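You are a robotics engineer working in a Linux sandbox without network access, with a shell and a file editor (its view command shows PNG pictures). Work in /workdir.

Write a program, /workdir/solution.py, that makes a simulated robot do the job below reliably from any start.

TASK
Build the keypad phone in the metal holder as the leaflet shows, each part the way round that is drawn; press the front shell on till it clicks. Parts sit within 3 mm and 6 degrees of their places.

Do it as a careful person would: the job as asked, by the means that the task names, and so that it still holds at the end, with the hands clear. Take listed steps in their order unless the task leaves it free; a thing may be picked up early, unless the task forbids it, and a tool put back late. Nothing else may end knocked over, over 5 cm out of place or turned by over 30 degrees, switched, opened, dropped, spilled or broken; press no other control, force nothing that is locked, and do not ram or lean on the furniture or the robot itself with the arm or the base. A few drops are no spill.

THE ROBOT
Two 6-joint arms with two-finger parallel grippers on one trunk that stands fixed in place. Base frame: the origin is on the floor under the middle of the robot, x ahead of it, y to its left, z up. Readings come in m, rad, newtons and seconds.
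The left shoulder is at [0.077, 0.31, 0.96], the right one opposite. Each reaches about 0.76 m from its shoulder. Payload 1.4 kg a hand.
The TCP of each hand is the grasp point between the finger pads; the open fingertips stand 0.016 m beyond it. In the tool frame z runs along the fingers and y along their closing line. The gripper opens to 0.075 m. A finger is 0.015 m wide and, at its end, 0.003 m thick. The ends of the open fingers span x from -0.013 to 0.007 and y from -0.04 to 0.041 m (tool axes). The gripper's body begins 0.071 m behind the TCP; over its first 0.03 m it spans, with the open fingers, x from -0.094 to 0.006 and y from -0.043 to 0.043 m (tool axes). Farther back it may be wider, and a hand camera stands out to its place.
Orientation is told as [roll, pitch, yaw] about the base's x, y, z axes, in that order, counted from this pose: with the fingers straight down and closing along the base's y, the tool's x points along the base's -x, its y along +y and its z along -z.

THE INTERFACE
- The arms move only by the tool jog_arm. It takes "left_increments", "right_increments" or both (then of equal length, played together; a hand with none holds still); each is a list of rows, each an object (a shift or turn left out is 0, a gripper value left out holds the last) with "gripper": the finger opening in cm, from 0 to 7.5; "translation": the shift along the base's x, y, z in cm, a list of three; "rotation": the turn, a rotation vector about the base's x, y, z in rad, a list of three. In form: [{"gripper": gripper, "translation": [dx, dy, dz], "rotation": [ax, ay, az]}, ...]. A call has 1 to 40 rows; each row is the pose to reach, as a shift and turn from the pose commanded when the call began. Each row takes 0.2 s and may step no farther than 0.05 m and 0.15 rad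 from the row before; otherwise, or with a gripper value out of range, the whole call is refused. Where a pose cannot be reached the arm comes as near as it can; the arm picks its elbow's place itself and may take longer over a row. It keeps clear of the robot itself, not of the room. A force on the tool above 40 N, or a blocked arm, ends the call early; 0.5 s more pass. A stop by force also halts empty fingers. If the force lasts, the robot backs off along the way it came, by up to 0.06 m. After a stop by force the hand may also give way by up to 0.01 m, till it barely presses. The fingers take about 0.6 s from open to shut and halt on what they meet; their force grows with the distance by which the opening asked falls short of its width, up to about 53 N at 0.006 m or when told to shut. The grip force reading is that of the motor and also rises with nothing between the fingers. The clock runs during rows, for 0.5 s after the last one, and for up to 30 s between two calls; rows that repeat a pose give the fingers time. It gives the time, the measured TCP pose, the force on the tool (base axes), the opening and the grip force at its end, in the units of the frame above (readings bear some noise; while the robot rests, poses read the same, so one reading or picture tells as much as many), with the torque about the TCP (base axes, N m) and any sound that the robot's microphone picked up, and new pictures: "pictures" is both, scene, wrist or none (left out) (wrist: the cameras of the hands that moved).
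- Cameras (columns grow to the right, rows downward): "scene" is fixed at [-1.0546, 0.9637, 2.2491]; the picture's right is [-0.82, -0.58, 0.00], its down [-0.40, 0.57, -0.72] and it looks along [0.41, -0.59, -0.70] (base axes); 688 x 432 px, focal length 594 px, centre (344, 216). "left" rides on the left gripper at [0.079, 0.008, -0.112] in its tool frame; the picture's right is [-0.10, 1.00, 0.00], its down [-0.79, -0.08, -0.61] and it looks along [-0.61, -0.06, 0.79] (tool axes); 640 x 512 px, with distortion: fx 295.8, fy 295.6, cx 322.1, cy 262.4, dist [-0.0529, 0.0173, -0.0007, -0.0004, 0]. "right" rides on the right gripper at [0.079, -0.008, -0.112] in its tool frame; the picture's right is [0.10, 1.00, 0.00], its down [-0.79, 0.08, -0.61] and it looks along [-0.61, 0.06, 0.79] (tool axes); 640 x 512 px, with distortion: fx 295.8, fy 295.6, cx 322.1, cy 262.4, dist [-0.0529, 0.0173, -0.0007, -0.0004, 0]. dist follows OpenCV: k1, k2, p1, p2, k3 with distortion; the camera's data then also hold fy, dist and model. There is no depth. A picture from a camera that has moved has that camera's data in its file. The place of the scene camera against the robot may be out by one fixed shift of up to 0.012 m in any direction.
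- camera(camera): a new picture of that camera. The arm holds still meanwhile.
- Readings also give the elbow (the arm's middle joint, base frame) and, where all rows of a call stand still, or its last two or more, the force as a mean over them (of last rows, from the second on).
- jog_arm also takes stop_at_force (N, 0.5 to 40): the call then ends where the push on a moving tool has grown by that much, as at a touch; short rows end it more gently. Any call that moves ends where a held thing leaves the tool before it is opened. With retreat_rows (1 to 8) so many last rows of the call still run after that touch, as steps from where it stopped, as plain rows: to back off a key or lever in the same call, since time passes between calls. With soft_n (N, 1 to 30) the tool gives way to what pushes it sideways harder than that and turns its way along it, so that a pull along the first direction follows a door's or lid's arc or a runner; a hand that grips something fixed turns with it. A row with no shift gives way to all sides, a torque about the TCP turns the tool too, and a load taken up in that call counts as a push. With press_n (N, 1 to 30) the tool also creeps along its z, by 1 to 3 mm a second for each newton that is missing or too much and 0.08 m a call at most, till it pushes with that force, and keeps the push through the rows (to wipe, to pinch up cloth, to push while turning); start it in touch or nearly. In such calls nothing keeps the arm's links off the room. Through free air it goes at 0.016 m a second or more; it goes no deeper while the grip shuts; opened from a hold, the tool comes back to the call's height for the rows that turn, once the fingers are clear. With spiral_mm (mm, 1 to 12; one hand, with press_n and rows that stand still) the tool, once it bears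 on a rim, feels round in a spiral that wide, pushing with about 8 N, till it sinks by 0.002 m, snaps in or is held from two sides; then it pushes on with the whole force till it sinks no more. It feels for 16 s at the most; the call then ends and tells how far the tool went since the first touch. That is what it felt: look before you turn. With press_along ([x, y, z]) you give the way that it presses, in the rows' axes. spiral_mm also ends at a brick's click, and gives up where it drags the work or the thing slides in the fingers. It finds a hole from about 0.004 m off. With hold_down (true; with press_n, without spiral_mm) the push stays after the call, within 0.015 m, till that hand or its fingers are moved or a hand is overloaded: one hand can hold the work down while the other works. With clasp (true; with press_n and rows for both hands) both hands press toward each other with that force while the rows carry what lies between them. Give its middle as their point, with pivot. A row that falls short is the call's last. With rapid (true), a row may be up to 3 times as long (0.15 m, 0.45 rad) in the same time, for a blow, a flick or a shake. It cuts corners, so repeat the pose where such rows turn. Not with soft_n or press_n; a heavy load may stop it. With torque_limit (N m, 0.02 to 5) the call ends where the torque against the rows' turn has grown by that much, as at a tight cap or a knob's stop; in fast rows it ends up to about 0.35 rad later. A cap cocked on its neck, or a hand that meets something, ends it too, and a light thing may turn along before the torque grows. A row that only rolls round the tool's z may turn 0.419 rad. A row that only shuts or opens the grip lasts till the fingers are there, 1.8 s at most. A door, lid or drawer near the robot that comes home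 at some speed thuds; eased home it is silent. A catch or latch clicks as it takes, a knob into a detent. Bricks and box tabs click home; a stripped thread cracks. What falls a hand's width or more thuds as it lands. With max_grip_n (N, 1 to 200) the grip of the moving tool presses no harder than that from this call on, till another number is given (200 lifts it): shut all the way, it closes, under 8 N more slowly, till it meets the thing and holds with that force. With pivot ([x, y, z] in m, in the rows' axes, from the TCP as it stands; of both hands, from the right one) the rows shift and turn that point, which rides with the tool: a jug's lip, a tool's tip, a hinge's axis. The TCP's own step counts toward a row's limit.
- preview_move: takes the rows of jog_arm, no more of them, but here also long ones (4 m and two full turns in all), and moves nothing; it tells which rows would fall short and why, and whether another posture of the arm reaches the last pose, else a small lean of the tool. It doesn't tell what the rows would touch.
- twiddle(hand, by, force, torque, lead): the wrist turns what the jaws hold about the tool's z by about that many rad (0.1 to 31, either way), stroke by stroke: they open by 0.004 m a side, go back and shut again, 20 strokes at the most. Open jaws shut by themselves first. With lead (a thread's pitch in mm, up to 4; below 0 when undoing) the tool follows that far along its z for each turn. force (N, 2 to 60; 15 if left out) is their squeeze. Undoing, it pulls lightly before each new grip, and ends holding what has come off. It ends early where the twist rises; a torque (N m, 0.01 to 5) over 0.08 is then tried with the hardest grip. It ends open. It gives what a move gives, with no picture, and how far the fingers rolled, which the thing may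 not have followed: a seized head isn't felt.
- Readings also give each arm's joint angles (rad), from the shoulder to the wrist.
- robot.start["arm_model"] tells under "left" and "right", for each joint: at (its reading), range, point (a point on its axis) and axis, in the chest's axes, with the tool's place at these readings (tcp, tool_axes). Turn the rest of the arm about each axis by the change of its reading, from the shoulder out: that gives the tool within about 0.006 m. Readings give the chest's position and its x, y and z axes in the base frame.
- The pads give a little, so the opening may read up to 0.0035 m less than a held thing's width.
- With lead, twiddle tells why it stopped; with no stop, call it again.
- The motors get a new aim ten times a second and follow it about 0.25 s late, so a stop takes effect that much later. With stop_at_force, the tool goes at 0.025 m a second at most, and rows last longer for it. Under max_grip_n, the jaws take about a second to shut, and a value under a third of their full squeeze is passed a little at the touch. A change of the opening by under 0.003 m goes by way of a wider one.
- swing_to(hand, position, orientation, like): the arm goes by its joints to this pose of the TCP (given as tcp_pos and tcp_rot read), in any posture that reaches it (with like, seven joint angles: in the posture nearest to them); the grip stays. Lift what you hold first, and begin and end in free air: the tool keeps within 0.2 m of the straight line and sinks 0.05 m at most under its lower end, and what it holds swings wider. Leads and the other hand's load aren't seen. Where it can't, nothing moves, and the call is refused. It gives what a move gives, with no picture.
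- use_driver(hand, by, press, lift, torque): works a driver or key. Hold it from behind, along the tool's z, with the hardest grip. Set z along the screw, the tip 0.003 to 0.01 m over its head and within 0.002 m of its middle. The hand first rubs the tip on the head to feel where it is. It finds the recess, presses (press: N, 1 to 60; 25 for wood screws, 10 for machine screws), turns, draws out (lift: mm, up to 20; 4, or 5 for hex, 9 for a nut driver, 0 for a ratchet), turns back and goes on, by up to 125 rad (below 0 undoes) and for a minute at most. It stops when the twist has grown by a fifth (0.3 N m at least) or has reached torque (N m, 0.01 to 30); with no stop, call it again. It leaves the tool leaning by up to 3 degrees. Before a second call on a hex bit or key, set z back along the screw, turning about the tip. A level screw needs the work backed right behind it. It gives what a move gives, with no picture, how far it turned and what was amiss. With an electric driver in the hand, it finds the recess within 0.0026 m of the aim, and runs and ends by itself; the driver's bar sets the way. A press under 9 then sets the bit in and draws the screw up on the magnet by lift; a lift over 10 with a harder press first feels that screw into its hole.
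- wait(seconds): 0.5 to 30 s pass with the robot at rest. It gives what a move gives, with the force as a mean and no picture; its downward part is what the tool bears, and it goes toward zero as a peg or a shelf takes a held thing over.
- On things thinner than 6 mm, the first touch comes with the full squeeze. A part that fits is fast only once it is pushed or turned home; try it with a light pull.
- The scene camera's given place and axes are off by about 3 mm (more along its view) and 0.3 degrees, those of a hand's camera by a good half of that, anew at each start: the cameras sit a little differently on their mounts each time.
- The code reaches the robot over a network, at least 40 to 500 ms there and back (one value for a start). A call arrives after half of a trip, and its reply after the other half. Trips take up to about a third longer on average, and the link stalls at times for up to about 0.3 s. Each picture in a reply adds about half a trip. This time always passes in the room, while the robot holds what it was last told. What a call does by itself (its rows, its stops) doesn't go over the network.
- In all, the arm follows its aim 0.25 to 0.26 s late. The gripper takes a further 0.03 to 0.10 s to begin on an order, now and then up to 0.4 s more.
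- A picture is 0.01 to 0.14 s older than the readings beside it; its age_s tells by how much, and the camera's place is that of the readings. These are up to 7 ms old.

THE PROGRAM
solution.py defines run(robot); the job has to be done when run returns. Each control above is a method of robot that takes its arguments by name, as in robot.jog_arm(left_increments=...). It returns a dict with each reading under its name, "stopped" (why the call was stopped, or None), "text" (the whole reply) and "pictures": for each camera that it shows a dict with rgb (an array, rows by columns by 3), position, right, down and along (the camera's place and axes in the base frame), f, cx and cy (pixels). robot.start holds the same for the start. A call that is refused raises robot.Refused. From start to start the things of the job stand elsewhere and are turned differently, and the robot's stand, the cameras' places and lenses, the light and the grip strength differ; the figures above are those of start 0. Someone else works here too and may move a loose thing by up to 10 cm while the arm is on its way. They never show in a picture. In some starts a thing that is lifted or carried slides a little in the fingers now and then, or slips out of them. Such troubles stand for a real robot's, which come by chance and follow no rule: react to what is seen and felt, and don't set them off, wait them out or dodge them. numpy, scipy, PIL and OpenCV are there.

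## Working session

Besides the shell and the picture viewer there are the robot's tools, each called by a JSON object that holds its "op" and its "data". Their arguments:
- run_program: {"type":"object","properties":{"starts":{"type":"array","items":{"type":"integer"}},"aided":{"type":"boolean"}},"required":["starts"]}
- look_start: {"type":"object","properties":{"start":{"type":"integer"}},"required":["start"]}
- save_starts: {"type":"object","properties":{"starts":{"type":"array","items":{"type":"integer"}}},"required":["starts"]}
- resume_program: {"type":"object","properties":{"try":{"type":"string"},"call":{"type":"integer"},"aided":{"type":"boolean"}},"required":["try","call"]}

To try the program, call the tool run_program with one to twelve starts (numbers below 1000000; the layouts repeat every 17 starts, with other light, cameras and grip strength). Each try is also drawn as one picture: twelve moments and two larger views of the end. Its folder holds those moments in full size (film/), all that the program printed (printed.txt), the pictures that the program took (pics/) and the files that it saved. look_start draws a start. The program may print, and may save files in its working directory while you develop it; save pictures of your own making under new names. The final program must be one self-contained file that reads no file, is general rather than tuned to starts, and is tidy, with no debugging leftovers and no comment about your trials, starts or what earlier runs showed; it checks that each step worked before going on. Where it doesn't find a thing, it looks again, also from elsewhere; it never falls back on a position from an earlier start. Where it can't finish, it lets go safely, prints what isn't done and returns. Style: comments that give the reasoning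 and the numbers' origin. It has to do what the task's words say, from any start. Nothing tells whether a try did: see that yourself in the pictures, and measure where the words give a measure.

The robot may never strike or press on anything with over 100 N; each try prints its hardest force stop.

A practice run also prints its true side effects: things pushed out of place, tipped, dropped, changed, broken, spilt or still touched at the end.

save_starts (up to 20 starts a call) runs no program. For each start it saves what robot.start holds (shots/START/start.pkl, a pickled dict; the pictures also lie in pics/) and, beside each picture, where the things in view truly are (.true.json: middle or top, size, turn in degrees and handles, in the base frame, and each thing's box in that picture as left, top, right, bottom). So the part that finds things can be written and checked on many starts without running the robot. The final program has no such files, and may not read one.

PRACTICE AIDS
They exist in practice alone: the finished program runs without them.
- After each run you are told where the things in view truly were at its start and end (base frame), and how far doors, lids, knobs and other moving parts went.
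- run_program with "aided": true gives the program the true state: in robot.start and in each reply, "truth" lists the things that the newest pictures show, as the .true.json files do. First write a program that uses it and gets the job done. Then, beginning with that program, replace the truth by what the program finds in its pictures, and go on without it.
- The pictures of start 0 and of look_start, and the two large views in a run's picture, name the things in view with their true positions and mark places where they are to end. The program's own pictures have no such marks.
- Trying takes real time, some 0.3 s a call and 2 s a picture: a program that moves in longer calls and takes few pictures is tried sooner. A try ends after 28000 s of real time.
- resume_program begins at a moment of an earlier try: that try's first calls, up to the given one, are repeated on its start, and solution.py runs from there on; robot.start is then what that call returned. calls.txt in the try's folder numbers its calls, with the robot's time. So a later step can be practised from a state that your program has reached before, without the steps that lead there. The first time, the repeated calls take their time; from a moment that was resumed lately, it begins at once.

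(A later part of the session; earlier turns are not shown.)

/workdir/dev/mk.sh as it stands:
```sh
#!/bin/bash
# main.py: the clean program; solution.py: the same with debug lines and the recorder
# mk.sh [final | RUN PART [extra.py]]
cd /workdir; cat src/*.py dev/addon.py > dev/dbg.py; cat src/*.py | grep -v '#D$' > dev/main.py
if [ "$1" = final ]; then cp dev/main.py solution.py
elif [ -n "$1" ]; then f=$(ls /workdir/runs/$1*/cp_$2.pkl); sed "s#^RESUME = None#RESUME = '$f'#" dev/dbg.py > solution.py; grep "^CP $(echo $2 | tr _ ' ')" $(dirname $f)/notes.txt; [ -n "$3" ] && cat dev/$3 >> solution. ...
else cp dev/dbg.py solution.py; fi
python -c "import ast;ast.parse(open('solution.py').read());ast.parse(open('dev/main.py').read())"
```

```bash
cd /workdir && bash dev/mk.sh && cat src/g_job.py
```

```text
# --------------------------------------------------------------------------
# The job.
# --------------------------------------------------------------------------

GRIP_FORCE = 15          # N; the parts weigh a few grams
MOVED = spread(4, 1.5, 3, 7)             # how far a thing that was nudged is sought around its place
TIPPED = spread(2, 2, 18, 7)             # and a small part that may lean on its pocket's wall
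PUSH = 4.0               # commanded beyond the seat; the arm gives about 1 mm for each newton
BAR = np.array([0, -1.0, 12.8])          # on the front shell, between its windows
SLID = np.diag([2.5, 0.3, 2.5, 0.03, 0.15, 0.03]) ** 2   # how a part can slide between the pads (tool axes)
SUNK = spread(0.3, 3, 0.8, 0.2)          # and its likeliest slide, straight down: a search that narrow is finer


class Setback(Failure):
    """A step went wrong in a way that another try can mend."""


def lay_out():
    """The holder, the mats, and the parts in the leaflet's order.

    A part is given by its shape, the part it sits in, the middle of its pocket
    there, the height of the pocket's guides, and its holds (see Part).
    """
    holder = Thing('holder', holder_shape(), PLATE, lying=(0.1, 0.05))
    rear = Part('rear shell', rear_shape(), holder, (0, 0, 0), 4,
                [(0.6,), (1.4,), (6, 53, 50, 12), (6, -53, 50, 12)], lying=(6, 10))
    board = Part('main board', board_shape(), rear, (0, 0, 9.1), 3.1, [(-3,), (0.3,)])
    battery = Part('battery', battery_shape(), rear, (0, -24.05, 1.2), 3, [(2.9,), (3.6,)])
    torch = Part('torch', torch_shape(), rear, (0, 48.15, 1.2), 3, [(2.9,), (3.6,)])
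    speaker = Part('loudspeaker', speaker_shape(), rear, (0, 14.1, 1.2), 3, [(2.9,), (3.6,)])
    motor = Part('motor', motor_shape(), rear, (9.5, 32.1, 1.2), 3, [(2.9,), (3.6,)])
    motor.seats = motor.seats[:1]        # nothing shows its way round, so it keeps the one it is laid out in
    lens = Part('rear camera', lens_shape(), rear, (-9.5, 32.1, 1.2), 3, [(2.9,), (3.6,)])
    earpiece = Part('earpiece', earpiece_shape(), board, (0, 49.5, 1.25), 2.7, [(2.3,), (1.6,)])
    display = Part('display', display_shape(), board, (0, 20.3, 1.25), 2, [(1.1,), (1.9,)])
    keypad = Part('keypad', keypad_shape(), board, (0, -29, 1.25), 2, [(1.1,), (1.9,)])
    front = Part('front shell', front_shape(), rear, (0, 0, 4), 9, [(6,), (8.6,)], height=MAT + 2, lying=(5, 4))
    # Each mat has a stand for each of its parts, at these places in the mat's own axes.
    mats = []
    for name, length, homes in (
            ('left mat', 270, {rear: (50, -65), battery: (-45, -90), speaker: (-45, -10), lens: (-45, 45),
                               motor: (-45, 100), torch: (40, 60)}),
            ('right mat', 290, {board: (-50, -80), display: (45, -100), earpiece: (45, -25), keypad: (45, 55),
                                front: (-50, 75)})):
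        stands = [(*home, *(0.7 * part.shape.size[[1, 0] if part in (speaker, torch) else [0, 1]]))
                  for part, home in homes.items() if part is not front]
        mats.append(Thing(name, mat_shape(length, stands)))
        for part, home in homes.items():
            part.home = mats[-1], flat(*home, (MAT if part is front else STAND) - TABLE)
    # Where one grip cannot turn a part far enough, it is laid down half way, across a stand or the holder.
    crosswise = [flat(yaw=side * angle * DEGREE) for side in (-1, 1) for angle in (90, 78, 102, 66, 114)]
    rear.rests = [(holder, turn) for turn in crosswise]
    for part, stand in ((battery, battery), (display, display), (front, board), (board, board), (keypad, keypad)):
        part.rests = [(stand.home[0], stand.home[1] @ turn) for turn in crosswise]
    eighths = [k * math.pi / 4 for k in range(8)]
    for part in (earpiece, display, keypad):     # the board's stand is free by then, and both arms reach it
        part.rests += [(board.home[0], board.home[1] @ flat(yaw=yaw)) for yaw in eighths]
    # The small parts first touch a flat top near their pockets: the battery, or the board's shield.
    for part in (torch, speaker, motor, lens):
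        part.pad = battery, (0, 8, 6.7)
    earpiece.pad = board, (0, 21, 1.25)
    for part in (torch, speaker, motor, lens, earpiece):
        part.rests += [(part.pad[0], flat(*part.pad[1], yaw)) for yaw in eighths]
    return holder, mats, [rear, battery, torch, speaker, motor, lens, board, earpiece, display, keypad, front]


class Job:
    def __init__(self, robot):
        self.robot = robot
        self.holder, self.mats, self.parts = lay_out()
        self.rear, self.motor, self.front = (self.parts[k] for k in (0, 4, -1))
        # Large things are sought first: they explain edges that small ones might be taken for.
        by_size = sorted(self.parts, key=lambda part: -norm(part.shape.size))
        self.world = World(robot, [self.holder] + by_size[:3] + self.mats + by_size[3:])
        self.busy = list(self.world.arms)        # the arms that are not parked
        self.hold = self.taken_from = None       # the last part's move, and where the part lay
        self.is_gauged = False                   # whether a touch has told how the part lies in the fingers
        self.unseen = 0                          # pictures in a row that did not show it there
        self.caught = []                         # for each failed lift of the rear shell, what came up with it

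    def park(self, arm):
        """Takes a hand out to its own side, where the other arm cannot meet it."""
        arm.go(hand_pose(280, -430 * arm.chain.mirror, 920), look=False)
        self.busy.remove(arm)

    def make_way(self, arm):
        for other in [other for other in self.busy if other is not arm]:
            self.park(other)

    def is_clear(self, arm, goal):
        self.make_way(arm)
        return arm.is_clear(goal)

    def go(self, arm, goal, opening=None):
        """Moves one arm, with the other out of its way, and looks."""
        self.make_way(arm)
        self.busy = [arm]
        arm.go(goal, opening)
        self.look(arm)
        self.note('go', twist(inv(arm.tool()[0]) @ goal)[:3] @ goal[:3, :3].T * -1)  #D

    def note(self, *words):  #D
        np.set_printoptions(precision=2, suppress=True, linewidth=200)  #D
        print(f'[{self.robot.n} {self.world.arm.reply["time"]:.0f}s {self.world.arm.side[0]}]', *words, '|', ' '.join(f'{t.name[:6]}:{t.fit.share:.2f}/{t.fit.cost:.0f}' for t in self.world.things if t.fit))  #D
#D
    def look(self, arm):
        self.world.look(arm)
        if arm.opening > 8 and not any(part.hand is arm for part in self.parts):
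            self.world.calibrate()

    # ---- finding ----

    def reach(self, point, tip, arm=None):
        """An arm and a pose, as upright as may be, that bring a point of the tool to a point in the room."""
        arms = [arm] if arm else sorted(self.world.arms, key=lambda arm: norm(point[:2] - arm.chain.points[0, :2]))
        for arm, lean in itertools.product(arms, LEANS):
            outward = point[:2] - arm.chain.points[0, :2]
            goal = hand_pose(*point, 0.6 * math.atan2(outward[1], outward[0]), lean) @ inv(flat(*tip))
            joints = arm.chain.inverse(arm.rough_reading(goal))
            if arm.chain.slack(joints) > 0.1 and joints[2] > 0.6 and self.is_clear(arm, goal):
                return arm, goal
        return None, None

    def view(self, point, distance, arm=None, ahead=0):
        """Looks at a point along the fingers, or with the hand so far ahead of it; False if no arm gets there."""
        arm, goal = self.reach(point, (ahead, 0, distance), arm)
        if arm:
            self.go(arm, goal, 75)
        return arm is not None

    def is_free(self, pose):
        """Whether a thing that is sought can lie at a pose."""
        return not any(norm((self.world.pose(other) - pose)[:2, 3]) < 5 for other in self.parts
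                       if other.known and other.fit and other.shape.is_small)

    def notice(self):
        """Seeks all that is still unknown in the newest picture."""
        for thing in self.world.things:
            if not thing.known and thing not in self.mats:
                self.world.seek(thing, self.is_free)
                if not thing.known: continue  #D
                self.note('found', thing.name, self.world.pose(thing)[:3, 3], round(yaw_of(self.world.pose(thing)) / DEGREE, 1), round(tilt_of(self.world.pose(thing)) / DEGREE, 1), thing.fit.shares)  #D
        for mat in self.mats:
            if not mat.known:
                self.place_mat(mat)

    def place_mat(self, mat):
        """A mat's few edges are easily mistaken, so it is placed by three or more parts on its stands."""
        poses = {part: self.world.pose(part) for part in self.parts if part.known and part.home[0] is mat}
        best, agreeing = None, []
        for a, b in itertools.combinations(poses, 2):
            way, plan = (complex(*change[:2, 3]) for change in (poses[b] - poses[a], b.home[1] - a.home[1]))
            pose = flat(*poses[a][:2, 3], TABLE, np.angle(way / plan)) @ flat(*-a.home[1][:2, 3])
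            on_stands = [part for part in poses if norm((pose @ part.home[1] - poses[part])[:2, 3]) < 8]
            if len(on_stands) > len(agreeing):
                best, agreeing = pose, on_stands
        if len(agreeing) > 2:
            self.world.kalman.reset(mat.estimate, best, spread(15, 0.1, 0.05, 10))
            mat.known = True
            for part in agreeing:
                place = part.home[1] @ flat(yaw=yaw_of(inv(best) @ poses[part]))
                self.world.pin(part, mat, place, spread(2, 50, 50, 50))
            self.note('found', mat.name, self.world.pose(mat)[:3, 3], round(yaw_of(self.world.pose(mat)) / DEGREE, 1), [p.name for p in agreeing])  #D

    def find(self, thing, around):
        """Looks over the bench, outward from a point, from high up and then from nearer."""
        grid = [np.array([x, y, STAND]) for x in (270, 380, 490, 590) for y in range(-280, 321, 150)]
        grid.sort(key=lambda point: norm(point - around))
        views = [(around, 130), (around, 65)] + [(point, 130) for point in grid[:4]]
        views += [(point, 65) for point in grid[:6]] + [(point, 110) for point in grid[4:]]
        for point, distance in views:
            if not thing.known and self.view(point, distance):
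                self.notice()
        if not thing.known:
            raise Failure(f'the {thing.name} is nowhere to be seen')

    def survey(self):
        """Each arm learns its errors at the holder, then looks over its mat."""
        self.find(self.holder, np.array([430, 30, STAND]))       # the search begins amid the arms' common reach
        for arm in sorted(self.world.arms, key=lambda arm: arm not in self.busy):
            for ahead, aside in ((0, 0), (-70, 140), (50, 140)):
                if self.view(self.world.pose(self.holder)[:3, 3] + [ahead, -aside * arm.chain.mirror, 0], 130, arm):
                    self.notice()
        for mat, aside in zip(self.mats, (170, -170)):       # they lie on either side of the holder
            with contextlib.suppress(Failure):
                self.find(mat, self.world.pose(self.holder)[:3, 3] + [0, aside, 0])
        for part in self.parts:
            mat, home = part.home
            if mat.known:
                stand = (self.world.pose(mat) @ home)[:3, 3]
                # Things get moved by 10 cm at most: what was found farther off is in doubt.
                part.known &= part is self.rear or norm(self.world.pose(part)[:3, 3] - stand) < 130
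                if not part.known and self.view(stand, 65):
                    self.notice()

    # ---- moving a part ----

    def lying(self, part):
        """A loose part's pose. A tilt within the fit's errors is taken for none."""
        pose = self.world.pose(part)
        return levelled(pose) if tilt_of(pose) < 3 * DEGREE else pose

    def confirm(self, part):
        """Makes sure that the newest picture shows a loose part where it is thought to be."""
        if not part.fit and not self.world.retrace(part, (MOVED, TIPPED) if part.shape.is_small else (MOVED,)):
            part.known = False
            self.notice()
            raise Setback(f'the {part.name} is not where it was')

    def holds(self, part):
        """The fingers shut all the way when a part slips out."""
        return part.hand is not None and part.hand.opening > 0.5 * min(part.shape.size[:2])

    def confirm_held(self, part):
        """Makes sure that the part is in the hand, and measures it anew if it has slid."""
        if not self.holds(part):
            raise Setback(f'the {part.name} has slipped out')
        share = part.fit.share if part.fit and part.fit.cost < 14 else 0
        into_part = adjoint(inv(part.estimate.value))
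        # It counts as slid only if it fits clearly better elsewhere.
        if share < 0.8 and self.world.retrace(part, (into_part @ SLID @ into_part.T, SUNK), max(0.62, share + 0.18)):
            self.is_gauged = False
            self.note('slid', twist(self.hold.grip.pose @ part.estimate.value), share)  #D
        self.unseen = 0 if part.fit else self.unseen + 1
        if not part.fit: self.note('unseen')  #D
        if self.unseen > 2:
            raise Setback(f'the {part.name} is not to be seen in the fingers')

    def pick(self, part, move):
        """Steers the open fingers down around a part, shuts them and lifts it."""
        arm, grip, world = move.arm, move.grip, self.world
        opening = min(75, grip.width + 2 * move.gaps[0])
        planned = self.lying(part)
        self.go(arm, raised(planned @ grip.pose, 50), max(opening, 40))
        self.confirm(part)
        mat, home = part.home
        if part is self.rear:
            self.notice()        # it may lie across another part
        elif part.shape.is_small and mat.known:
            # Pictures leave a small part's height in doubt by 2 mm; the stand under it does not.
            offset = inv(world.pose(mat) @ home) @ world.pose(part)
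            if norm(offset[:3, 3]) < 7 and offset[2, 3] > -4:
                self.note('stand', offset[:3, 3])  #D
                world.pin(part, mat, home @ flat(*offset[:2, 3], 0, yaw_of(offset)), spread(50, 0.1, 0.3, 50))
        if np.abs(mapped(planned, part.shape.corners) - mapped(self.lying(part), part.shape.corners)).max() > 8:
            raise Setback(f'the {part.name} has moved')

        def off_grip():
            """How far the fingertips are from the grip: along the pads, across them, and up."""
            goal = self.lying(part) @ grip.pose
            miss = mapped(arm.tool()[0], FINGERTIP) - mapped(goal, FINGERTIP)
            return np.abs(miss @ flat(yaw=yaw_of(goal))[:3, :3])

        def approach(height):
            self.go(arm, raised(self.lying(part) @ grip.pose, height), opening)
            self.confirm(part)
            return off_grip()

        hover = part.shape.size[2] - grip.tip + 3 + max(part.shape.size) / 2 * math.sin(tilt_of(self.lying(part)))
< truncated lines 260-329 >
...er = self.world, inv(self.world.pose(part)) @ self.world.pose(under)

        def clearance(point):
            return (np.abs(mapped(over, point)[:2]) - part.shape.size[:2] / 2).max()

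        # These points are over the stand, so the lower part does not tip.
        point = max((np.array([0, share, 1]) * under.shape.size for share in (-0.27, 0.27)), key=clearance)
        if clearance(point) > 14:        # room for the fingers
            arm = self.press(under, point, PUSH)
            world.kalman.loosen(part.estimate, spread(1, 2, 4, 1))
            world.kalman.loosen(under.estimate, spread(0.5, 0.5, 2, 0.5))
            self.look(arm)
            self.view(world.pose(part)[:3, 3], 65, arm)
            self.confirm(part)
            self.note('TAPPED', twist(inv(world.pose(under)) @ world.pose(part)))  #D

    def offsets(self, part, base, place):
        """Where the corners of the part's underside are, from their places."""
        corners = part.shape.corners
        return mapped(inv(self.world.pose(base) @ place) @ self.world.pose(part), corners) - corners

    def miss(self, part, move):
        """How far the held part's worst corner is aside of its place, and how high the part is."""
        self.confirm_held(part)
        slide = twist(move.grip.pose @ part.estimate.value)
        if move.seating and (norm(slide[:3]) > 5 or norm(slide[3:]) > 12 * DEGREE):
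            raise Setback(f'the {part.name} has slid in the fingers')
        offsets = self.offsets(part, move.base, move.place)
        self.note('at', offsets.mean(0), norm(offsets[:, :2], axis=1).max().round(2), np.sqrt(np.diag(self.world.kalman.doubt(self.world.relative(self.world.locate(move.base), part)[1]))[:3]), move.arm.reply[move.arm.side + '_ft_force'])  #D
        return norm(offsets[:, :2], axis=1).max(), offsets[:, 2].mean()

    def carry(self, part, move, height):
        """Brings the held part to a height over its place."""
        self.go(move.arm, raised(self.world.pose(move.base) @ move.place @ inv(part.estimate.value), height))
        return self.miss(part, move)

    def touch_down(self, part, move):
        """Brings the held part down on a stand or a pad.

        One picture cannot tell a small part's distance from the camera; the
        height of what it touches does.
        """
        self.carry(part, move, 15)
        for attempt in range(8):
            aside, height = self.carry(part, move, 3)
            # A stand is 0.7 times as wide as its part; a pad is wider than it.
            tolerance = 4 if move.base in self.parts else (0.15 + 0.01 * attempt) * min(*part.shape.size[:2], 15) + 0.3
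            if aside < tolerance:
                move.arm.sink(height + PUSH + 1)
                self.look(move.arm)
                self.confirm_held(part)
                heights = self.offsets(part, move.base, move.place)[:, 2]
                self.note('TOUCH', heights, move.arm.reply[move.arm.side + '_ft_force'])  #D
                # Its lowest corner touches; as the arm is soft, a tilted part is turned half way back.
                self.world.pin(part, move.base, raised(move.place, np.ptp(heights) / 4), spread(50, 0.15, 50, 50))
                self.is_gauged = True
                if self.miss(part, move)[0] < 1.3 * tolerance:
                    return
        raise Setback(f'the {part.name} does not come down where it should')

    def insert(self, part, move):
        """Sets the held part into its seat. Each try begins above the guides."""
        arm, world = move.arm, self.world

        def is_down(limit):
            world.kalman.loosen(move.base.estimate, spread(0.08, 0.01, 0.01, 0.05))     # it has play too
            self.look(arm)
            if part is self.front and self.has_clicked():
                return True
            aside, height = self.miss(part, move)
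            return height < limit and aside < 1

        hover, has_risen = part.entry + 1.5, False
        if not part.pad:
            self.carry(part, move, hover + 16)
            self.carry(part, move, hover + 4)
        for attempt in range(12):
            if part.pad and not self.is_gauged:
                self.touch_down(part, move.onto(*part.pad))
                self.note('tips', mapped(inv(part.estimate.value), FINGERTIP)[2].round(2), move.grip.tip)  #D
                # Fingertips that reach this far down would land on the pocket's walls.
                if mapped(inv(part.estimate.value), FINGERTIP)[2] < part.entry - 1.7:
                    self.release(part, GAPS[1])
                    raise Setback(f'the {part.name} sits too deep in the fingers')
                self.carry(part, move, hover + 5)
            aside, height = self.carry(part, move, hover)
            if not part.fit and not has_risen:       # if it has slid, that may show against another ground
                has_risen = True
                self.carry(part, move, hover + 16)
                continue
            # Play and chamfer take up 1.3 mm; half of that is left for the way down.
            if aside > 0.6 + 0.06 * attempt or (part.pad and not self.is_gauged):
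                continue
            arm.sink(height + (2 * PUSH if part is self.front else PUSH))
            self.note('sunk')  #D
            if is_down(1.0):
                return
            seat = world.pose(move.base) @ move.place
            offset = seat[:3, :3] @ self.offsets(part, move.base, move.place).mean(0)
            if norm(offset[:2]) < 1.8:
                arm.rub(-np.r_[offset[:2], 2])
                self.note('rubbed')  #D
                # Below the chamfer, what holds it up is the fingertips: it will drop the rest.
                if is_down(np.clip(part.entry - 1.3, 1, 3)):
                    return
        raise Setback(f'the {part.name} does not go into its place')

    def release(self, part, gap):
        """Opens the fingers by a gap and draws them straight up."""
        arm = part.hand
        self.world.hand_over(part, None)
        arm.grip(arm.opening + 0.5 + 2 * gap)        # the pads had given by 0.5 mm
        self.world.kalman.loosen(part.estimate, spread(0.5, 0.6, 2, 1.5))
        arm.follow(arm.rise(25), look=True)
        self.look(arm)

    def seat_near(self, part):
        """Of the seats that are the same to a part, the one it is nearest to; and its corners' offsets."""
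        pairs = [(seat, self.offsets(part, part.parent, seat)) for seat in part.seats]
        return min(pairs, key=lambda pair: norm(pair[1]))

    def check_seat(self, part):
        """Looks at a part that was put in from more nearly above: one view cannot tell high from near."""
        world = self.world
        self.view(world.pose(part)[:3, 3], 45, world.arm, ahead=30)
        self.confirm(part)
        if not any(other.fit for other in [other for other in self.parts if other.installed] or [self.holder]):
            raise Setback(f'the {part.parent.name} is not to be seen under the {part.name}')
        seat, offsets = self.seat_near(part)
        self.note('SEAT', part.name, offsets.mean(0), norm(offsets[:, :2], axis=1).max().round(2), offsets[:, 2])  #D
        # A part that hangs on a guide is nearly that high there; the front shell may still ride on
        # its catches. What comes out alike again and again is a bias of the pictures, so the limits
        # grow, though not to the 3 mm that the task allows.
        slack = 0.3 * min(part.checks, 3)
        part.checks += 1
        height = 1.45 if part.shape.is_small or part.entry < 3 else 1.85
        if (norm(offsets[:, :2], axis=1).max() > 1.6 + slack
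                or offsets[:, 2].max() > (3.5 if part is self.front else height + slack)):
            return False
        # From here on it is a landmark for its base, within the pocket's play.
        size = norm(part.shape.size[:2])
        world.kalman.loosen(part.estimate, spread(0.1, 0.2, 20 / size, 10 / size))
        world.pin(part, part.parent, seat, spread(0.3, 2 if part is self.front else 0.2, 15 / size, 40 / size))
        return True

    def way_back(self, part):
        """The move that lays the held part down again: on its pad, where it lay, or from the phone onto its stand."""
        if part.pad:
            return self.hold.onto(*part.pad) if self.hold.seating else self.hold
        arm, grip, gap = self.hold.arm, self.hold.grip, self.hold.gaps[0]
        place = inv(self.world.pose(self.holder)) @ self.taken_from
        mat, home = part.home
        if mat.known and part is not self.rear and (np.abs(place[:2, 3]) < self.rear.shape.size[:2] / 2).all():
            places = [home @ flat(yaw=quarter * math.pi / 2) for quarter in range(4)]
            for move in Planner(self.world, part).moves(self.taken_from, mat, places, False):
                if move.arm is arm and move.grip is grip:
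                    return move
        return Move(arm, grip, (gap, gap), self.holder, place, False, 0)

    def recover(self, part):
        """After a setback: what is still held is laid down again, and the hand goes up."""
        arm = part.hand or self.world.arm
        if self.holds(part):
            back = self.way_back(part)
            with contextlib.suppress(Setback, Stopped):
                self.touch_down(part, back)
                return self.release(part, back.gaps[1])
            # Failing that, the tool goes to where it would be with the part as it was taken.
            with contextlib.suppress(Stopped):
                for height in (15, 5, 1) if self.holds(part) else ():
                    self.go(arm, raised(self.world.pose(back.base) @ back.place @ back.grip.pose, height))
        if part.hand:
            self.release(part, 2.5)
        elif arm.reading[2, 3] < TRANSIT:
            arm.follow(arm.rise(25), look=True)
            self.look(arm)

    def advance(self, part):
        """Takes a part one move further: onto a stand for a new grip, or into its seat."""
        if part is self.rear and self.caught:
            under = self.caught[-1]
            if len(self.caught) > 1:
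                raise Failure(f'the {part.name} is jammed in the {under.name}, and is left rather than forced')
            self.find(under, self.world.pose(under)[:3, 3])
        if under := self.lying_under(part):
            self.loosen(part, under)
        move = Planner(self.world, part).plan(self.lying(part), self.is_clear)
        if move is None:
            part.known = False
            raise Setback(f'no grip on the {part.name} takes it to its seat')
        self.note('PLAN', part.name, move.arm.side, 'lean', round(move.grip.lean / DEGREE), 'tip', move.grip.tip, 'width', move.grip.width, 'gaps', move.gaps, 'to', move.base.name, round(yaw_of(move.place) / DEGREE), 'yaw', round(move.arm.chain.heading(self.lying(part) @ move.grip.pose)[1] / DEGREE), 'cost', round(move.cost, 1))  #D
        move.grip.cost += 0.7        # should this fail, other grips get their turn
        self.pick(part, move)
        if move.seating:
            self.insert(part, move)
        else:
            self.touch_down(part, move)
        self.release(part, move.gaps[1])

    def square_motor(self):
        """The motor is round. On its stand it counts as square to the mat, and elsewhere to the phone."""
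        world, motor = self.world, self.motor
        mat, home = motor.home
        on_stand = mat.known and norm((world.pose(mat) @ home - world.pose(motor))[:2, 3]) < 10
        world.turn(motor, yaw_of(inv(world.pose(motor)) @ world.pose(mat if on_stand else motor.parent)))
        motor.is_newly_found = False

    def has_clicked(self):
        return any(arm.clicked for arm in self.world.arms)

    def install(self, part):
        """Looks, moves the part and looks again, until it is seen to sit in its seat."""
        for arm in self.world.arms:
            arm.clicked = False
        for _ in range(14):
            try:
                mat, home = part.home
                self.find(part, self.world.pose(part)[:3, 3] if part.estimate.value[2, 3] else
                          (self.world.pose(mat) @ home)[:3, 3])
                if part is self.motor and part.is_newly_found:
                    self.square_motor()
                # A front shell that has clicked must not be lifted: the whole phone would come along.
                is_caught = part is self.front and self.has_clicked()
                if is_caught or np.abs(self.seat_near(part)[1]).max() < 4:
                    if self.check_seat(part) or is_caught:
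                        part.installed = True
                        return
                    print(f'Trying again: the {part.name} is not down in its seat.')
                self.advance(part)
            except (Setback, Stopped) as setback:
                print(f'Trying again: {setback}.')
                self.setbacks = getattr(self, 'setbacks', 0) + 1  #D
                if self.setbacks > LIMIT: raise Failure('too many setbacks')  #D
                self.recover(part)
        raise Failure(f'the {part.name} could not be fitted')

    def snap(self):
        """Unless it clicked when it was pushed on, presses the front shell with the shut fingertips."""
        world, front = self.world, self.front
        if self.has_clicked():
            return
        for depth in (12, 22, 32):       # each mm gives 0.5 to 1 N
            arm = self.press(front, BAR, depth)
            world.kalman.loosen(front.estimate, spread(0.3, 1.5, 1, 0.3))
            self.look(arm)
            self.note('after', twist(inv(world.pose(front.parent) @ front.seats[0]) @ world.pose(front)))  #D
            if self.has_clicked():
                return
        raise Failure('the front shell does not click')

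    def withdraw(self):
        """Lays down what is still held and takes the hands away."""
        steps = [functools.partial(self.recover, part) for part in self.parts if part.hand]
        for step in steps + [functools.partial(self.park, arm) for arm in self.busy]:
            try:
                step()
            except (Failure, self.robot.Refused) as failure:
                print(f'While withdrawing: {failure}.')


def run(robot):
    """Builds the phone; if that fails, it tells what is left to do. The hands end empty and clear."""
    job = Job(robot)
    job = restore(job)  #D
    if job.holder.known: job.survey = lambda: None  #D
    try:
        job.survey()
        for part in job.parts:
            if part.installed: continue  #D
            checkpoint(job, part.name)  #D
            job.install(part)
        checkpoint(job, 'press')  #D
        job.snap()
        print('The phone is built, and its front shell has clicked on.')
    except (Failure, robot.Refused, np.linalg.LinAlgError) as failure:
        undone = [f'fitting the {part.name}' for part in job.parts if not part.installed]
        print(f'Giving up: {failure}. Not done: {", ".join(undone + ["pressing the front shell on"])}.')
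    finally:
        job.withdraw()
```

{"op": "run_program", "data": {"starts": [224,237,221,230,320,222]}}

```text
start 224: the program ran to its end; ended at 189 s after 62 calls; force stops 0; side effects: none; picture: runs/054_start224/film.png
truly, at the start (base frame, m): rear shell middle [0.346, -0.048, 0.759], turned -3.0 degrees; small battery middle [0.315, 0.24, 0.755], turned 90.0 degrees; loudspeaker middle [0.395, 0.24, 0.755], turned 0.0 degrees; rear camera middle [0.45, 0.24, 0.755], turned -90.0 degrees; vibration motor middle [0.505, 0.24, 0.755], turned -90.0 degrees; torch module middle [0.465, 0.155, 0.755], turned 0.0 degrees; main board middle [0.33, -0.087, 0.754], turned -92.0 degrees; display module middle [0.307, -0.181, 0.754], turned 88.0 degrees; earpiece middle [0.382, -0.183, 0.754], turned -92.0 degrees; keypad middle [0.462, -0.186, 0.756], turned -92.0 degrees; front shell middle [0.485, -0.095, 0.75], turned -92.0 degrees; parts rest middle [0.408, -0.139, 0.746], turned -92.0 degrees; mended phone middle [0.355, -0.31, 0.748], turned -86.0 degrees; boxed charger middle [0.495, -0.31, 0.749], turned -95.0 degrees; parts rest middle [0.405, 0.195, 0.746], turned -90.0 degrees; brown mailer left inner wall middle [0.355, -0.431, 0.741], turned to -0.0 degrees (shut 90.0, open 0.0)
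truly, at the end (base frame, m): rear shell middle [0.346, -0.049, 0.76], turned -3.0 degrees; small battery middle [0.315, 0.24, 0.755], turned 90.0 degrees; loudspeaker middle [0.395, 0.24, 0.755], turned 0.0 degrees; rear camera middle [0.45, 0.24, 0.755], turned -90.0 degrees; vibration motor middle [0.505, 0.24, 0.755], turned -90.0 degrees; torch module middle [0.465, 0.155, 0.755], turned 0.0 degrees; main board middle [0.33, -0.087, 0.755], turned -92.0 degrees; display module middle [0.307, -0.181, 0.754], turned 88.0 degrees; earpiece middle [0.382, -0.183, 0.754], turned -92.0 degrees; keypad middle [0.462, -0.186, 0.756], turned -92.0 degrees; front shell middle [0.485, -0.094, 0.75], turned -92.0 degrees; brown mailer left inner wall middle [0.355, -0.431, 0.741], turned to -0.0 degrees (shut 90.0, open 0.0); brown mailer left front ear middle [0.276, -0.505, 0.741], turned to -0.0 degrees (shut 90.0, open 0.0); brown mailer left wall top middle [0.355, -0.463, 0.741], turned to -0.0 degrees (shut 90.0, open 0.0); brown mailer left outer wall middle [0.355, -0.495, 0.741], turned to -0.0 degrees (shut 90.0, open 0.0); mended phone middle [0.355, -0.31, 0.748], turned -86.0 degrees
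truly, parts that move: brown mailer left inner wall turns from 90 (shut) to 0 (open) degrees: -0 at the start, -0 to -0 on the way, -0 at the end; brown mailer left front ear turns from 90 (shut) to 0 (open) degrees: -0 at the start, -0 to -0 on the way, -0 at the end; brown mailer left wall top turns from 90 (shut) to 0 (open) degrees: -0 at the start, -0 to -0 on the way, -0 at the end; brown mailer left outer wall turns from 90 (shut) to 0 (open) degrees: -0 at the start, -0 to -0 on the way, -0 at the end; brown mailer front wall turns from 90 (shut) to 0 (open) degrees: 0 at the start, 0 to 0 on the way, 0 at the end
Trying again: the main board has come up with the rear shell.
Trying again: the main board has come up with the rear shell.
Giving up: the rear shell is jammed in the main board, and is left rather than forced. Not done: fitting the rear shell, fitting the battery, fitting the torch, fitting the loudspeaker, fitting the motor, fitting the rear camera, fitting the main board, fitting the earpiece, fitting the display, fitting the keypad, fitting the front shell, pressing the front shell on.
real seconds 238

start 237: the program ran to its end; ended at 292 s after 98 calls; force stops 0; side effects: none; picture: runs/054_start237/film.png
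truly, at the start (base frame, m): rear shell middle [0.46, -0.114, 0.758], turned -177.0 degrees; small battery middle [0.401, 0.167, 0.755], turned 92.0 degrees; loudspeaker middle [0.481, 0.17, 0.755], turned 2.0 degrees; rear camera middle [0.536, 0.172, 0.755], turned -88.0 degrees; vibration motor middle [0.591, 0.174, 0.755], turned -88.0 degrees; torch module middle [0.554, 0.088, 0.755], turned 2.0 degrees; main board middle [0.43, -0.135, 0.754], turned -90.0 degrees; display module middle [0.41, -0.23, 0.754], turned 90.0 degrees; earpiece middle [0.485, -0.23, 0.754], turned -90.0 degrees; keypad middle [0.565, -0.23, 0.756], turned -90.0 degrees; front shell middle [0.574, -0.169, 0.75], turned 93.0 degrees; parts rest middle [0.51, -0.185, 0.746], turned -90.0 degrees; mended phone middle [0.455, -0.36, 0.748], turned -86.0 degrees; boxed charger middle [0.595, -0.36, 0.749], turned -95.0 degrees; brown mailer left inner wall middle [0.455, -0.481, 0.741], turned to -0.0 degrees (shut 90.0, open 0.0); brown mailer left wall top middle [0.455, -0.513, 0.741], turned to -0.0 degrees (shut 90.0, open 0.0)
truly, at the end (base frame, m): rear shell middle [0.457, -0.115, 0.758], turned -176.0 degrees; small battery middle [0.401, 0.167, 0.755], turned 92.0 degrees; vibration motor middle [0.591, 0.174, 0.755], turned -88.0 degrees; torch module middle [0.554, 0.088, 0.755], turned 2.0 degrees; main board middle [0.427, -0.136, 0.754], turned -89.0 degrees; display module middle [0.41, -0.23, 0.754], turned 90.0 degrees; earpiece middle [0.485, -0.23, 0.754], turned -90.0 degrees; keypad middle [0.565, -0.23, 0.756], turned -90.0 degrees; front shell middle [0.574, -0.169, 0.75], turned 93.0 degrees; brown mailer left front ear middle [0.376, -0.555, 0.741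], turned to -0.0 degrees (shut 90.0, open 0.0); mended phone middle [0.455, -0.36, 0.748], turned -86.0 degrees; brown mailer left inner wall middle [0.455, -0.481, 0.741], turned to -0.0 degrees (shut 90.0, open 0.0); brown mailer left wall top middle [0.455, -0.513, 0.741], turned to -0.0 degrees (shut 90.0, open 0.0); brown mailer left outer wall middle [0.455, -0.545, 0.741], turned to -0.0 degrees (shut 90.0, open 0.0); brown mailer front wall middle [0.375, -0.665, 0.741], turned to 0.0 degrees (shut 90.0, open 0.0); brown mailer left back ear middle [0.534, -0.555, 0.741], turned to 0.0 degrees (shut 90.0, open 0.0)
truly, parts that move: brown mailer left inner wall turns from 90 (shut) to 0 (open) degrees: -0 at the start, -0 to -0 on the way, -0 at the end; brown mailer left wall top turns from 90 (shut) to 0 (open) degrees: -0 at the start, -0 to -0 on the way, -0 at the end; brown mailer left front ear turns from 90 (shut) to 0 (open) degrees: -0 at the start, -0 to -0 on the way, -0 at the end; brown mailer left outer wall turns from 90 (shut) to 0 (open) degrees: -0 at the start, -0 to -0 on the way, -0 at the end; brown mailer front wall turns from 90 (shut) to 0 (open) degrees: 0 at the start, 0 to 0 on the way, 0 at the end; brown mailer left back ear turns from 90 (shut) to 0 (open) degrees: 0 at the start, 0 to 0 on the way, 0 at the end; brown mailer left lid wing turns from 90 (shut) to 0 (open) degrees: 0 at the start, 0 to 0 on the way, 0 at the end
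Trying again: the fingers do not get down around the rear shell.
Trying again: the main board has come up with the rear shell.
Trying again: the main board has come up with the rear shell.
Giving up: the rear shell is jammed in the main board, and is left rather than forced. Not done: fitting the rear shell, fitting the battery, fitting the torch, fitting the loudspeaker, fitting the motor, fitting the rear camera, fitting the main board, fitting the earpiece, fitting the display, fitting the keypad, fitting the front shell, pressing the front shell on.
real seconds 438

start 221: the program ran to its end; ended at 570 s after 184 calls; force stops 0; side effects: none; picture: runs/054_start221/film.png
truly, at the start (base frame, m): rear shell middle [0.523, 0.0, 0.758], turned 158.0 degrees; small battery middle [0.386, 0.19, 0.755], turned 89.0 degrees; loudspeaker middle [0.466, 0.189, 0.755], turned -1.0 degrees; rear camera middle [0.521, 0.188, 0.755], turned -91.0 degrees; torch module middle [0.535, 0.102, 0.755], turned -1.0 degrees; main board middle [0.483, -0.125, 0.754], turned -92.0 degrees; display module middle [0.459, -0.219, 0.754], turned 88.0 degrees; earpiece middle [0.534, -0.222, 0.754], turned -92.0 degrees; keypad middle [0.614, -0.225, 0.756], turned -92.0 degrees; front shell middle [0.638, -0.134, 0.75], turned -92.0 degrees; brown mailer left front ear middle [0.376, -0.555, 0.741], turned to -0.0 degrees (shut 90.0, open 0.0); brown mailer left wall top middle [0.455, -0.513, 0.741], turned to -0.0 degrees (shut 90.0, open 0.0); brown mailer left outer wall middle [0.455, -0.545, 0.741], turned to -0.0 degrees (shut 90.0, open 0.0); brown mailer left inner wall middle [0.455, -0.481, 0.741], turned to -0.0 degrees (shut 90.0, open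 0.0); brown mailer front wall middle [0.375, -0.665, 0.741], turned to 0.0 degrees (shut 90.0, open 0.0); brown mailer middle [0.455, -0.665, 0.741], turned -90.0 degrees
truly, at the end (base frame, m): rear shell middle [0.505, -0.02, 0.756], turned -90.0 degrees; small battery middle [0.481, -0.02, 0.755], turned -90.0 degrees; loudspeaker middle [0.518, -0.02, 0.755], turned 90.0 degrees; vibration motor middle [0.52, -0.017, 0.761], turned -89.0 degrees; torch module middle [0.553, -0.02, 0.755], turned 90.0 degrees; main board middle [0.483, -0.125, 0.754], turned -92.0 degrees; display module middle [0.459, -0.219, 0.754], turned 88.0 degrees; earpiece middle [0.534, -0.222, 0.754], turned -92.0 degrees; keypad middle [0.614, -0.225, 0.756], turned -92.0 degrees; front shell middle [0.638, -0.134, 0.75], turned -92.0 degrees; brown mailer left front ear middle [0.376, -0.555, 0.741], turned to -0.0 degrees (shut 90.0, open 0.0); mended phone middle [0.455, -0.36, 0.748], turned -86.0 degrees; brown mailer left inner wall middle [0.455, -0.481, 0.741], turned to -0.0 degrees (shut 90.0, open 0.0); brown mailer left outer wall middle [0.455, -0.545, 0.741], turned to -0.0 degrees (shut 90.0, open 0.0); brown mailer front wall middle [0.375, -0.665, 0.741], turned to 0.0 degrees (shut 90.0, open 0.0); brown mailer left back ear middle [0.534, -0.555, 0.741], turned to 0.0 degrees (shut 90.0, open 0.0)
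truly, parts that move: brown mailer left front ear turns from 90 (shut) to 0 (open) degrees: -0 at the start, -0 to -0 on the way, -0 at the end; brown mailer left wall top turns from 90 (shut) to 0 (open) degrees: -0 at the start, -0 to -0 on the way, -0 at the end; brown mailer left outer wall turns from 90 (shut) to 0 (open) degrees: -0 at the start, -0 to -0 on the way, -0 at the end; brown mailer left inner wall turns from 90 (shut) to 0 (open) degrees: -0 at the start, -0 to -0 on the way, -0 at the end; brown mailer front wall turns from 90 (shut) to 0 (open) degrees: 0 at the start, 0 to 0 on the way, 0 at the end; brown mailer left back ear turns from 90 (shut) to 0 (open) degrees: 0 at the start, 0 to 0 on the way, 0 at the end
Trying again: the torch is not down in its seat.
Trying again: no grip on the torch takes it to its seat.
Trying again: the left arm cannot reach.
Giving up: the left arm fell short. Not done: fitting the motor, fitting the rear camera, fitting the main board, fitting the earpiece, fitting the display, fitting the keypad, fitting the front shell, pressing the front shell on.
real seconds 772

start 230: the program ran to its end; ended at 1090 s after 345 calls; force stops 0; side effects: none; picture: runs/054_start230/film.png
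truly, at the start (base frame, m): rear shell middle [0.462, -0.035, 0.759], turned -91.0 degrees; small battery middle [0.436, 0.175, 0.755], turned 92.0 degrees; loudspeaker middle [0.516, 0.178, 0.755], turned 2.0 degrees; rear camera middle [0.571, 0.179, 0.755], turned -88.0 degrees; torch module middle [0.589, 0.095, 0.755], turned 2.0 degrees; main board middle [0.406, -0.147, 0.754], turned -89.0 degrees; display module middle [0.387, -0.242, 0.754], turned 91.0 degrees; earpiece middle [0.462, -0.241, 0.754], turned -89.0 degrees; keypad middle [0.542, -0.239, 0.756], turned -89.0 degrees; front shell middle [0.561, -0.147, 0.75], turned -89.0 degrees; parts rest middle [0.487, -0.195, 0.746], turned -89.0 degrees; mended phone middle [0.455, -0.36, 0.748], turned -86.0 degrees; boxed charger middle [0.595, -0.36, 0.749], turned -95.0 degrees
truly, at the end (base frame, m): rear shell middle [0.505, -0.02, 0.756], turned -90.0 degrees; small battery middle [0.482, -0.02, 0.755], turned -90.0 degrees; loudspeaker middle [0.52, -0.02, 0.755], turned 90.0 degrees; rear camera middle [0.538, -0.01, 0.755], turned -90.0 degrees; vibration motor middle [0.538, -0.029, 0.755], turned -89.0 degrees; torch module middle [0.554, -0.019, 0.755], turned -90.0 degrees; main board middle [0.506, -0.02, 0.761], turned -90.0 degrees; display module middle [0.526, -0.019, 0.762], turned -90.0 degrees; keypad middle [0.476, -0.019, 0.764], turned -90.0 degrees; front shell middle [0.505, -0.02, 0.761], turned -90.0 degrees; brown mailer left front ear middle [0.376, -0.555, 0.741], turned to -0.0 degrees (shut 90.0, open 0.0); brown mailer left inner wall middle [0.455, -0.481, 0.741], turned to -0.0 degrees (shut 90.0, open 0.0); mended phone middle [0.455, -0.36, 0.748], turned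 -86.0 degrees; brown mailer left wall top middle [0.455, -0.513, 0.741], turned to -0.0 degrees (shut 90.0, open 0.0); brown mailer left outer wall middle [0.455, -0.545, 0.741], turned to -0.0 degrees (shut 90.0, open 0.0); brown mailer front wall middle [0.375, -0.665, 0.741], turned to 0.0 degrees (shut 90.0, open 0.0)
truly, parts that move: brown mailer left front ear turns from 90 (shut) to 0 (open) degrees: -0 at the start, -0 to -0 on the way, -0 at the end; brown mailer left inner wall turns from 90 (shut) to 0 (open) degrees: -0 at the start, -0 to -0 on the way, -0 at the end; brown mailer left wall top turns from 90 (shut) to 0 (open) degrees: -0 at the start, -0 to -0 on the way, -0 at the end; brown mailer left outer wall turns from 90 (shut) to 0 (open) degrees: -0 at the start, -0 to -0 on the way, -0 at the end; brown mailer front wall turns from 90 (shut) to 0 (open) degrees: 0 at the start, 0 to 0 on the way, 0 at the end; brown mailer left back ear turns from 90 (shut) to 0 (open) degrees: 0 at the start, 0 to 0 on the way, 0 at the end; brown mailer left lid wing turns from 90 (shut) to 0 (open) degrees: 0 at the start, 0 to 0 on the way, 0 at the end
RECAL 63
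The phone is built, and its front shell has clicked on.
real seconds 1584

start 320: the program ran to its end; ended at 843 s after 305 calls; force stops 0; side effects: none; picture: runs/054_start320/film.png
truly, at the start (base frame, m): rear shell middle [0.311, -0.122, 0.758], turned -137.0 degrees; small battery middle [0.3, 0.171, 0.755], turned 92.0 degrees; loudspeaker middle [0.38, 0.174, 0.755], turned 2.0 degrees; rear camera middle [0.435, 0.176, 0.755], turned -88.0 degrees; vibration motor middle [0.49, 0.178, 0.755], turned -88.0 degrees; torch module middle [0.453, 0.091, 0.755], turned 2.0 degrees; main board middle [0.296, -0.154, 0.754], turned -88.0 degrees; display module middle [0.28, -0.249, 0.754], turned 92.0 degrees; earpiece middle [0.355, -0.247, 0.754], turned -88.0 degrees; keypad middle [0.435, -0.244, 0.756], turned -88.0 degrees; front shell middle [0.468, -0.18, 0.75], turned 97.0 degrees; parts rest middle [0.378, -0.201, 0.746], turned -88.0 degrees; mended phone middle [0.305, -0.36, 0.748], turned -86.0 degrees; boxed charger middle [0.445, -0.36, 0.749], turned -95.0 degrees; parts rest middle [0.392, 0.129, 0.746], turned -88.0 degrees; brown mailer left inner wall middle [0.305, -0.481, 0.741], turned to -0.0 degrees (shut 90.0, open 0.0)
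truly, at the end (base frame, m): rear shell middle [0.355, -0.02, 0.756], turned -90.0 degrees; small battery middle [0.332, -0.02, 0.755], turned -90.0 degrees; loudspeaker middle [0.37, -0.02, 0.755], turned 90.0 degrees; rear camera middle [0.387, -0.011, 0.755], turned -90.0 degrees; vibration motor middle [0.388, -0.03, 0.755], turned -90.0 degrees; torch module middle [0.403, -0.02, 0.755], turned 90.0 degrees; main board middle [0.356, -0.019, 0.761], turned -90.0 degrees; display module middle [0.376, -0.019, 0.762], turned -90.0 degrees; earpiece middle [0.405, -0.02, 0.762], turned -90.0 degrees; keypad middle [0.327, -0.019, 0.764], turned -90.0 degrees; front shell middle [0.355, -0.02, 0.761], turned -90.0 degrees; mended phone middle [0.305, -0.36, 0.748], turned -86.0 degrees; brown mailer left inner wall middle [0.305, -0.481, 0.741], turned to -0.0 degrees (shut 90.0, open 0.0); brown mailer left wall top middle [0.305, -0.513, 0.741], turned to -0.0 degrees (shut 90.0, open 0.0); brown mailer left outer wall middle [0.305, -0.545, 0.741], turned to -0.0 degrees (shut 90.0, open 0.0); brown mailer left front ear middle [0.226, -0.555, 0.741], turned to -0.0 degrees (shut 90.0, open 0.0)
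truly, parts that move: brown mailer left inner wall turns from 90 (shut) to 0 (open) degrees: -0 at the start, -0 to -0 on the way, -0 at the end; brown mailer left wall top turns from 90 (shut) to 0 (open) degrees: -0 at the start, -0 to -0 on the way, -0 at the end; brown mailer left outer wall turns from 90 (shut) to 0 (open) degrees: -0 at the start, -0 to -0 on the way, -0 at the end; brown mailer left back ear turns from 90 (shut) to 0 (open) degrees: 0 at the start, 0 to 0 on the way, 0 at the end; brown mailer left lid wing turns from 90 (shut) to 0 (open) degrees: 0 at the start, 0 to 0 on the way, 0 at the end; brown mailer front wall turns from 90 (shut) to 0 (open) degrees: 0 at the start, 0 to 0 on the way, 0 at the end; brown mailer left front ear turns from 90 (shut) to 0 (open) degrees: -0 at the start, -0 to -0 on the way, -0 at the end
The phone is built, and its front shell has clicked on.
real seconds 1245

start 222: the program ran to its end; ended at 1126 s after 397 calls; force stops 0; side effects: none; picture: runs/054_start222/film.png
truly, at the start (base frame, m): rear shell middle [0.515, 0.049, 0.76], turned 103.0 degrees; small battery middle [0.421, 0.293, 0.755], turned 90.0 degrees; loudspeaker middle [0.501, 0.293, 0.755], turned 0.0 degrees; rear camera middle [0.556, 0.293, 0.755], turned -90.0 degrees; vibration motor middle [0.611, 0.292, 0.755], turned -90.0 degrees; torch module middle [0.571, 0.208, 0.755], turned 0.0 degrees; main board middle [0.421, -0.042, 0.754], turned -94.0 degrees; display module middle [0.394, -0.136, 0.754], turned 86.0 degrees; earpiece middle [0.469, -0.141, 0.754], turned -94.0 degrees; keypad middle [0.549, -0.147, 0.756], turned -94.0 degrees; front shell middle [0.575, -0.056, 0.75],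 turned -94.0 degrees; parts rest middle [0.511, 0.248, 0.746], turned -90.0 degrees; brown mailer left front ear middle [0.376, -0.455, 0.741], turned to -0.0 degrees (shut 90.0, open 0.0); brown mailer front wall middle [0.375, -0.565, 0.741], turned to 0.0 degrees (shut 90.0, open 0.0); brown mailer left outer wall middle [0.455, -0.445, 0.741], turned to -0.0 degrees (shut 90.0, open 0.0); brown mailer left wall top middle [0.455, -0.412, 0.741], turned to -0.0 degrees (shut 90.0, open 0.0)
truly, at the end (base frame, m): rear shell middle [0.505, 0.08, 0.756], turned -90.0 degrees; main board middle [0.506, 0.08, 0.761], turned -90.0 degrees; display module middle [0.526, 0.08, 0.762], turned -90.0 degrees; keypad middle [0.476, 0.08, 0.764], turned -90.0 degrees; front shell middle [0.505, 0.08, 0.761], turned -90.0 degrees; brown mailer left front ear middle [0.376, -0.455, 0.741], turned to -0.0 degrees (shut 90.0, open 0.0); brown mailer front wall middle [0.375, -0.565, 0.741], turned to 0.0 degrees (shut 90.0, open 0.0); brown mailer left wall top middle [0.455, -0.412, 0.741], turned to -0.0 degrees (shut 90.0, open 0.0); brown mailer left outer wall middle [0.455, -0.445, 0.741], turned to -0.0 degrees (shut 90.0, open 0.0); brown mailer left inner wall middle [0.455, -0.381, 0.741], turned to -0.0 degrees (shut 90.0, open 0.0); brown mailer middle [0.455, -0.565, 0.741], turned -90.0 degrees; mended phone middle [0.455, -0.26, 0.748], turned -86.0 degrees; brown mailer left back ear middle [0.534, -0.455, 0.741], turned to 0.0 degrees (shut 90.0, open 0.0); brown mailer right front ear middle [0.376, -0.675, 0.741], turned to -0.0 degrees (shut 90.0, open 0.0); brown mailer back wall middle [0.536, -0.565, 0.741], turned to -0.0 degrees (shut 90.0, open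 0.0); parts rest middle [0.511, 0.248, 0.746], turned -90.0 degrees
truly, parts that move: brown mailer left front ear turns from 90 (shut) to 0 (open) degrees: -0 at the start, -0 to -0 on the way, -0 at the end; brown mailer front wall turns from 90 (shut) to 0 (open) degrees: 0 at the start, 0 to 0 on the way, 0 at the end; brown mailer left outer wall turns from 90 (shut) to 0 (open) degrees: -0 at the start, -0 to -0 on the way, -0 at the end; brown mailer left wall top turns from 90 (shut) to 0 (open) degrees: -0 at the start, -0 to -0 on the way, -0 at the end; brown mailer left inner wall turns from 90 (shut) to 0 (open) degrees: -0 at the start, -0 to -0 on the way, -0 at the end; brown mailer left back ear turns from 90 (shut) to 0 (open) degrees: 0 at the start, 0 to 0 on the way, 0 at the end; brown mailer right front ear turns from 90 (shut) to 0 (open) degrees: -0 at the start, -0 to -0 on the way, -0 at the end; brown mailer back wall turns from 90 (shut) to 0 (open) degrees: -0 at the start, -0 to -0 on the way, -0 at the end
The phone is built, and its front shell has clicked on.
real seconds 1514
```

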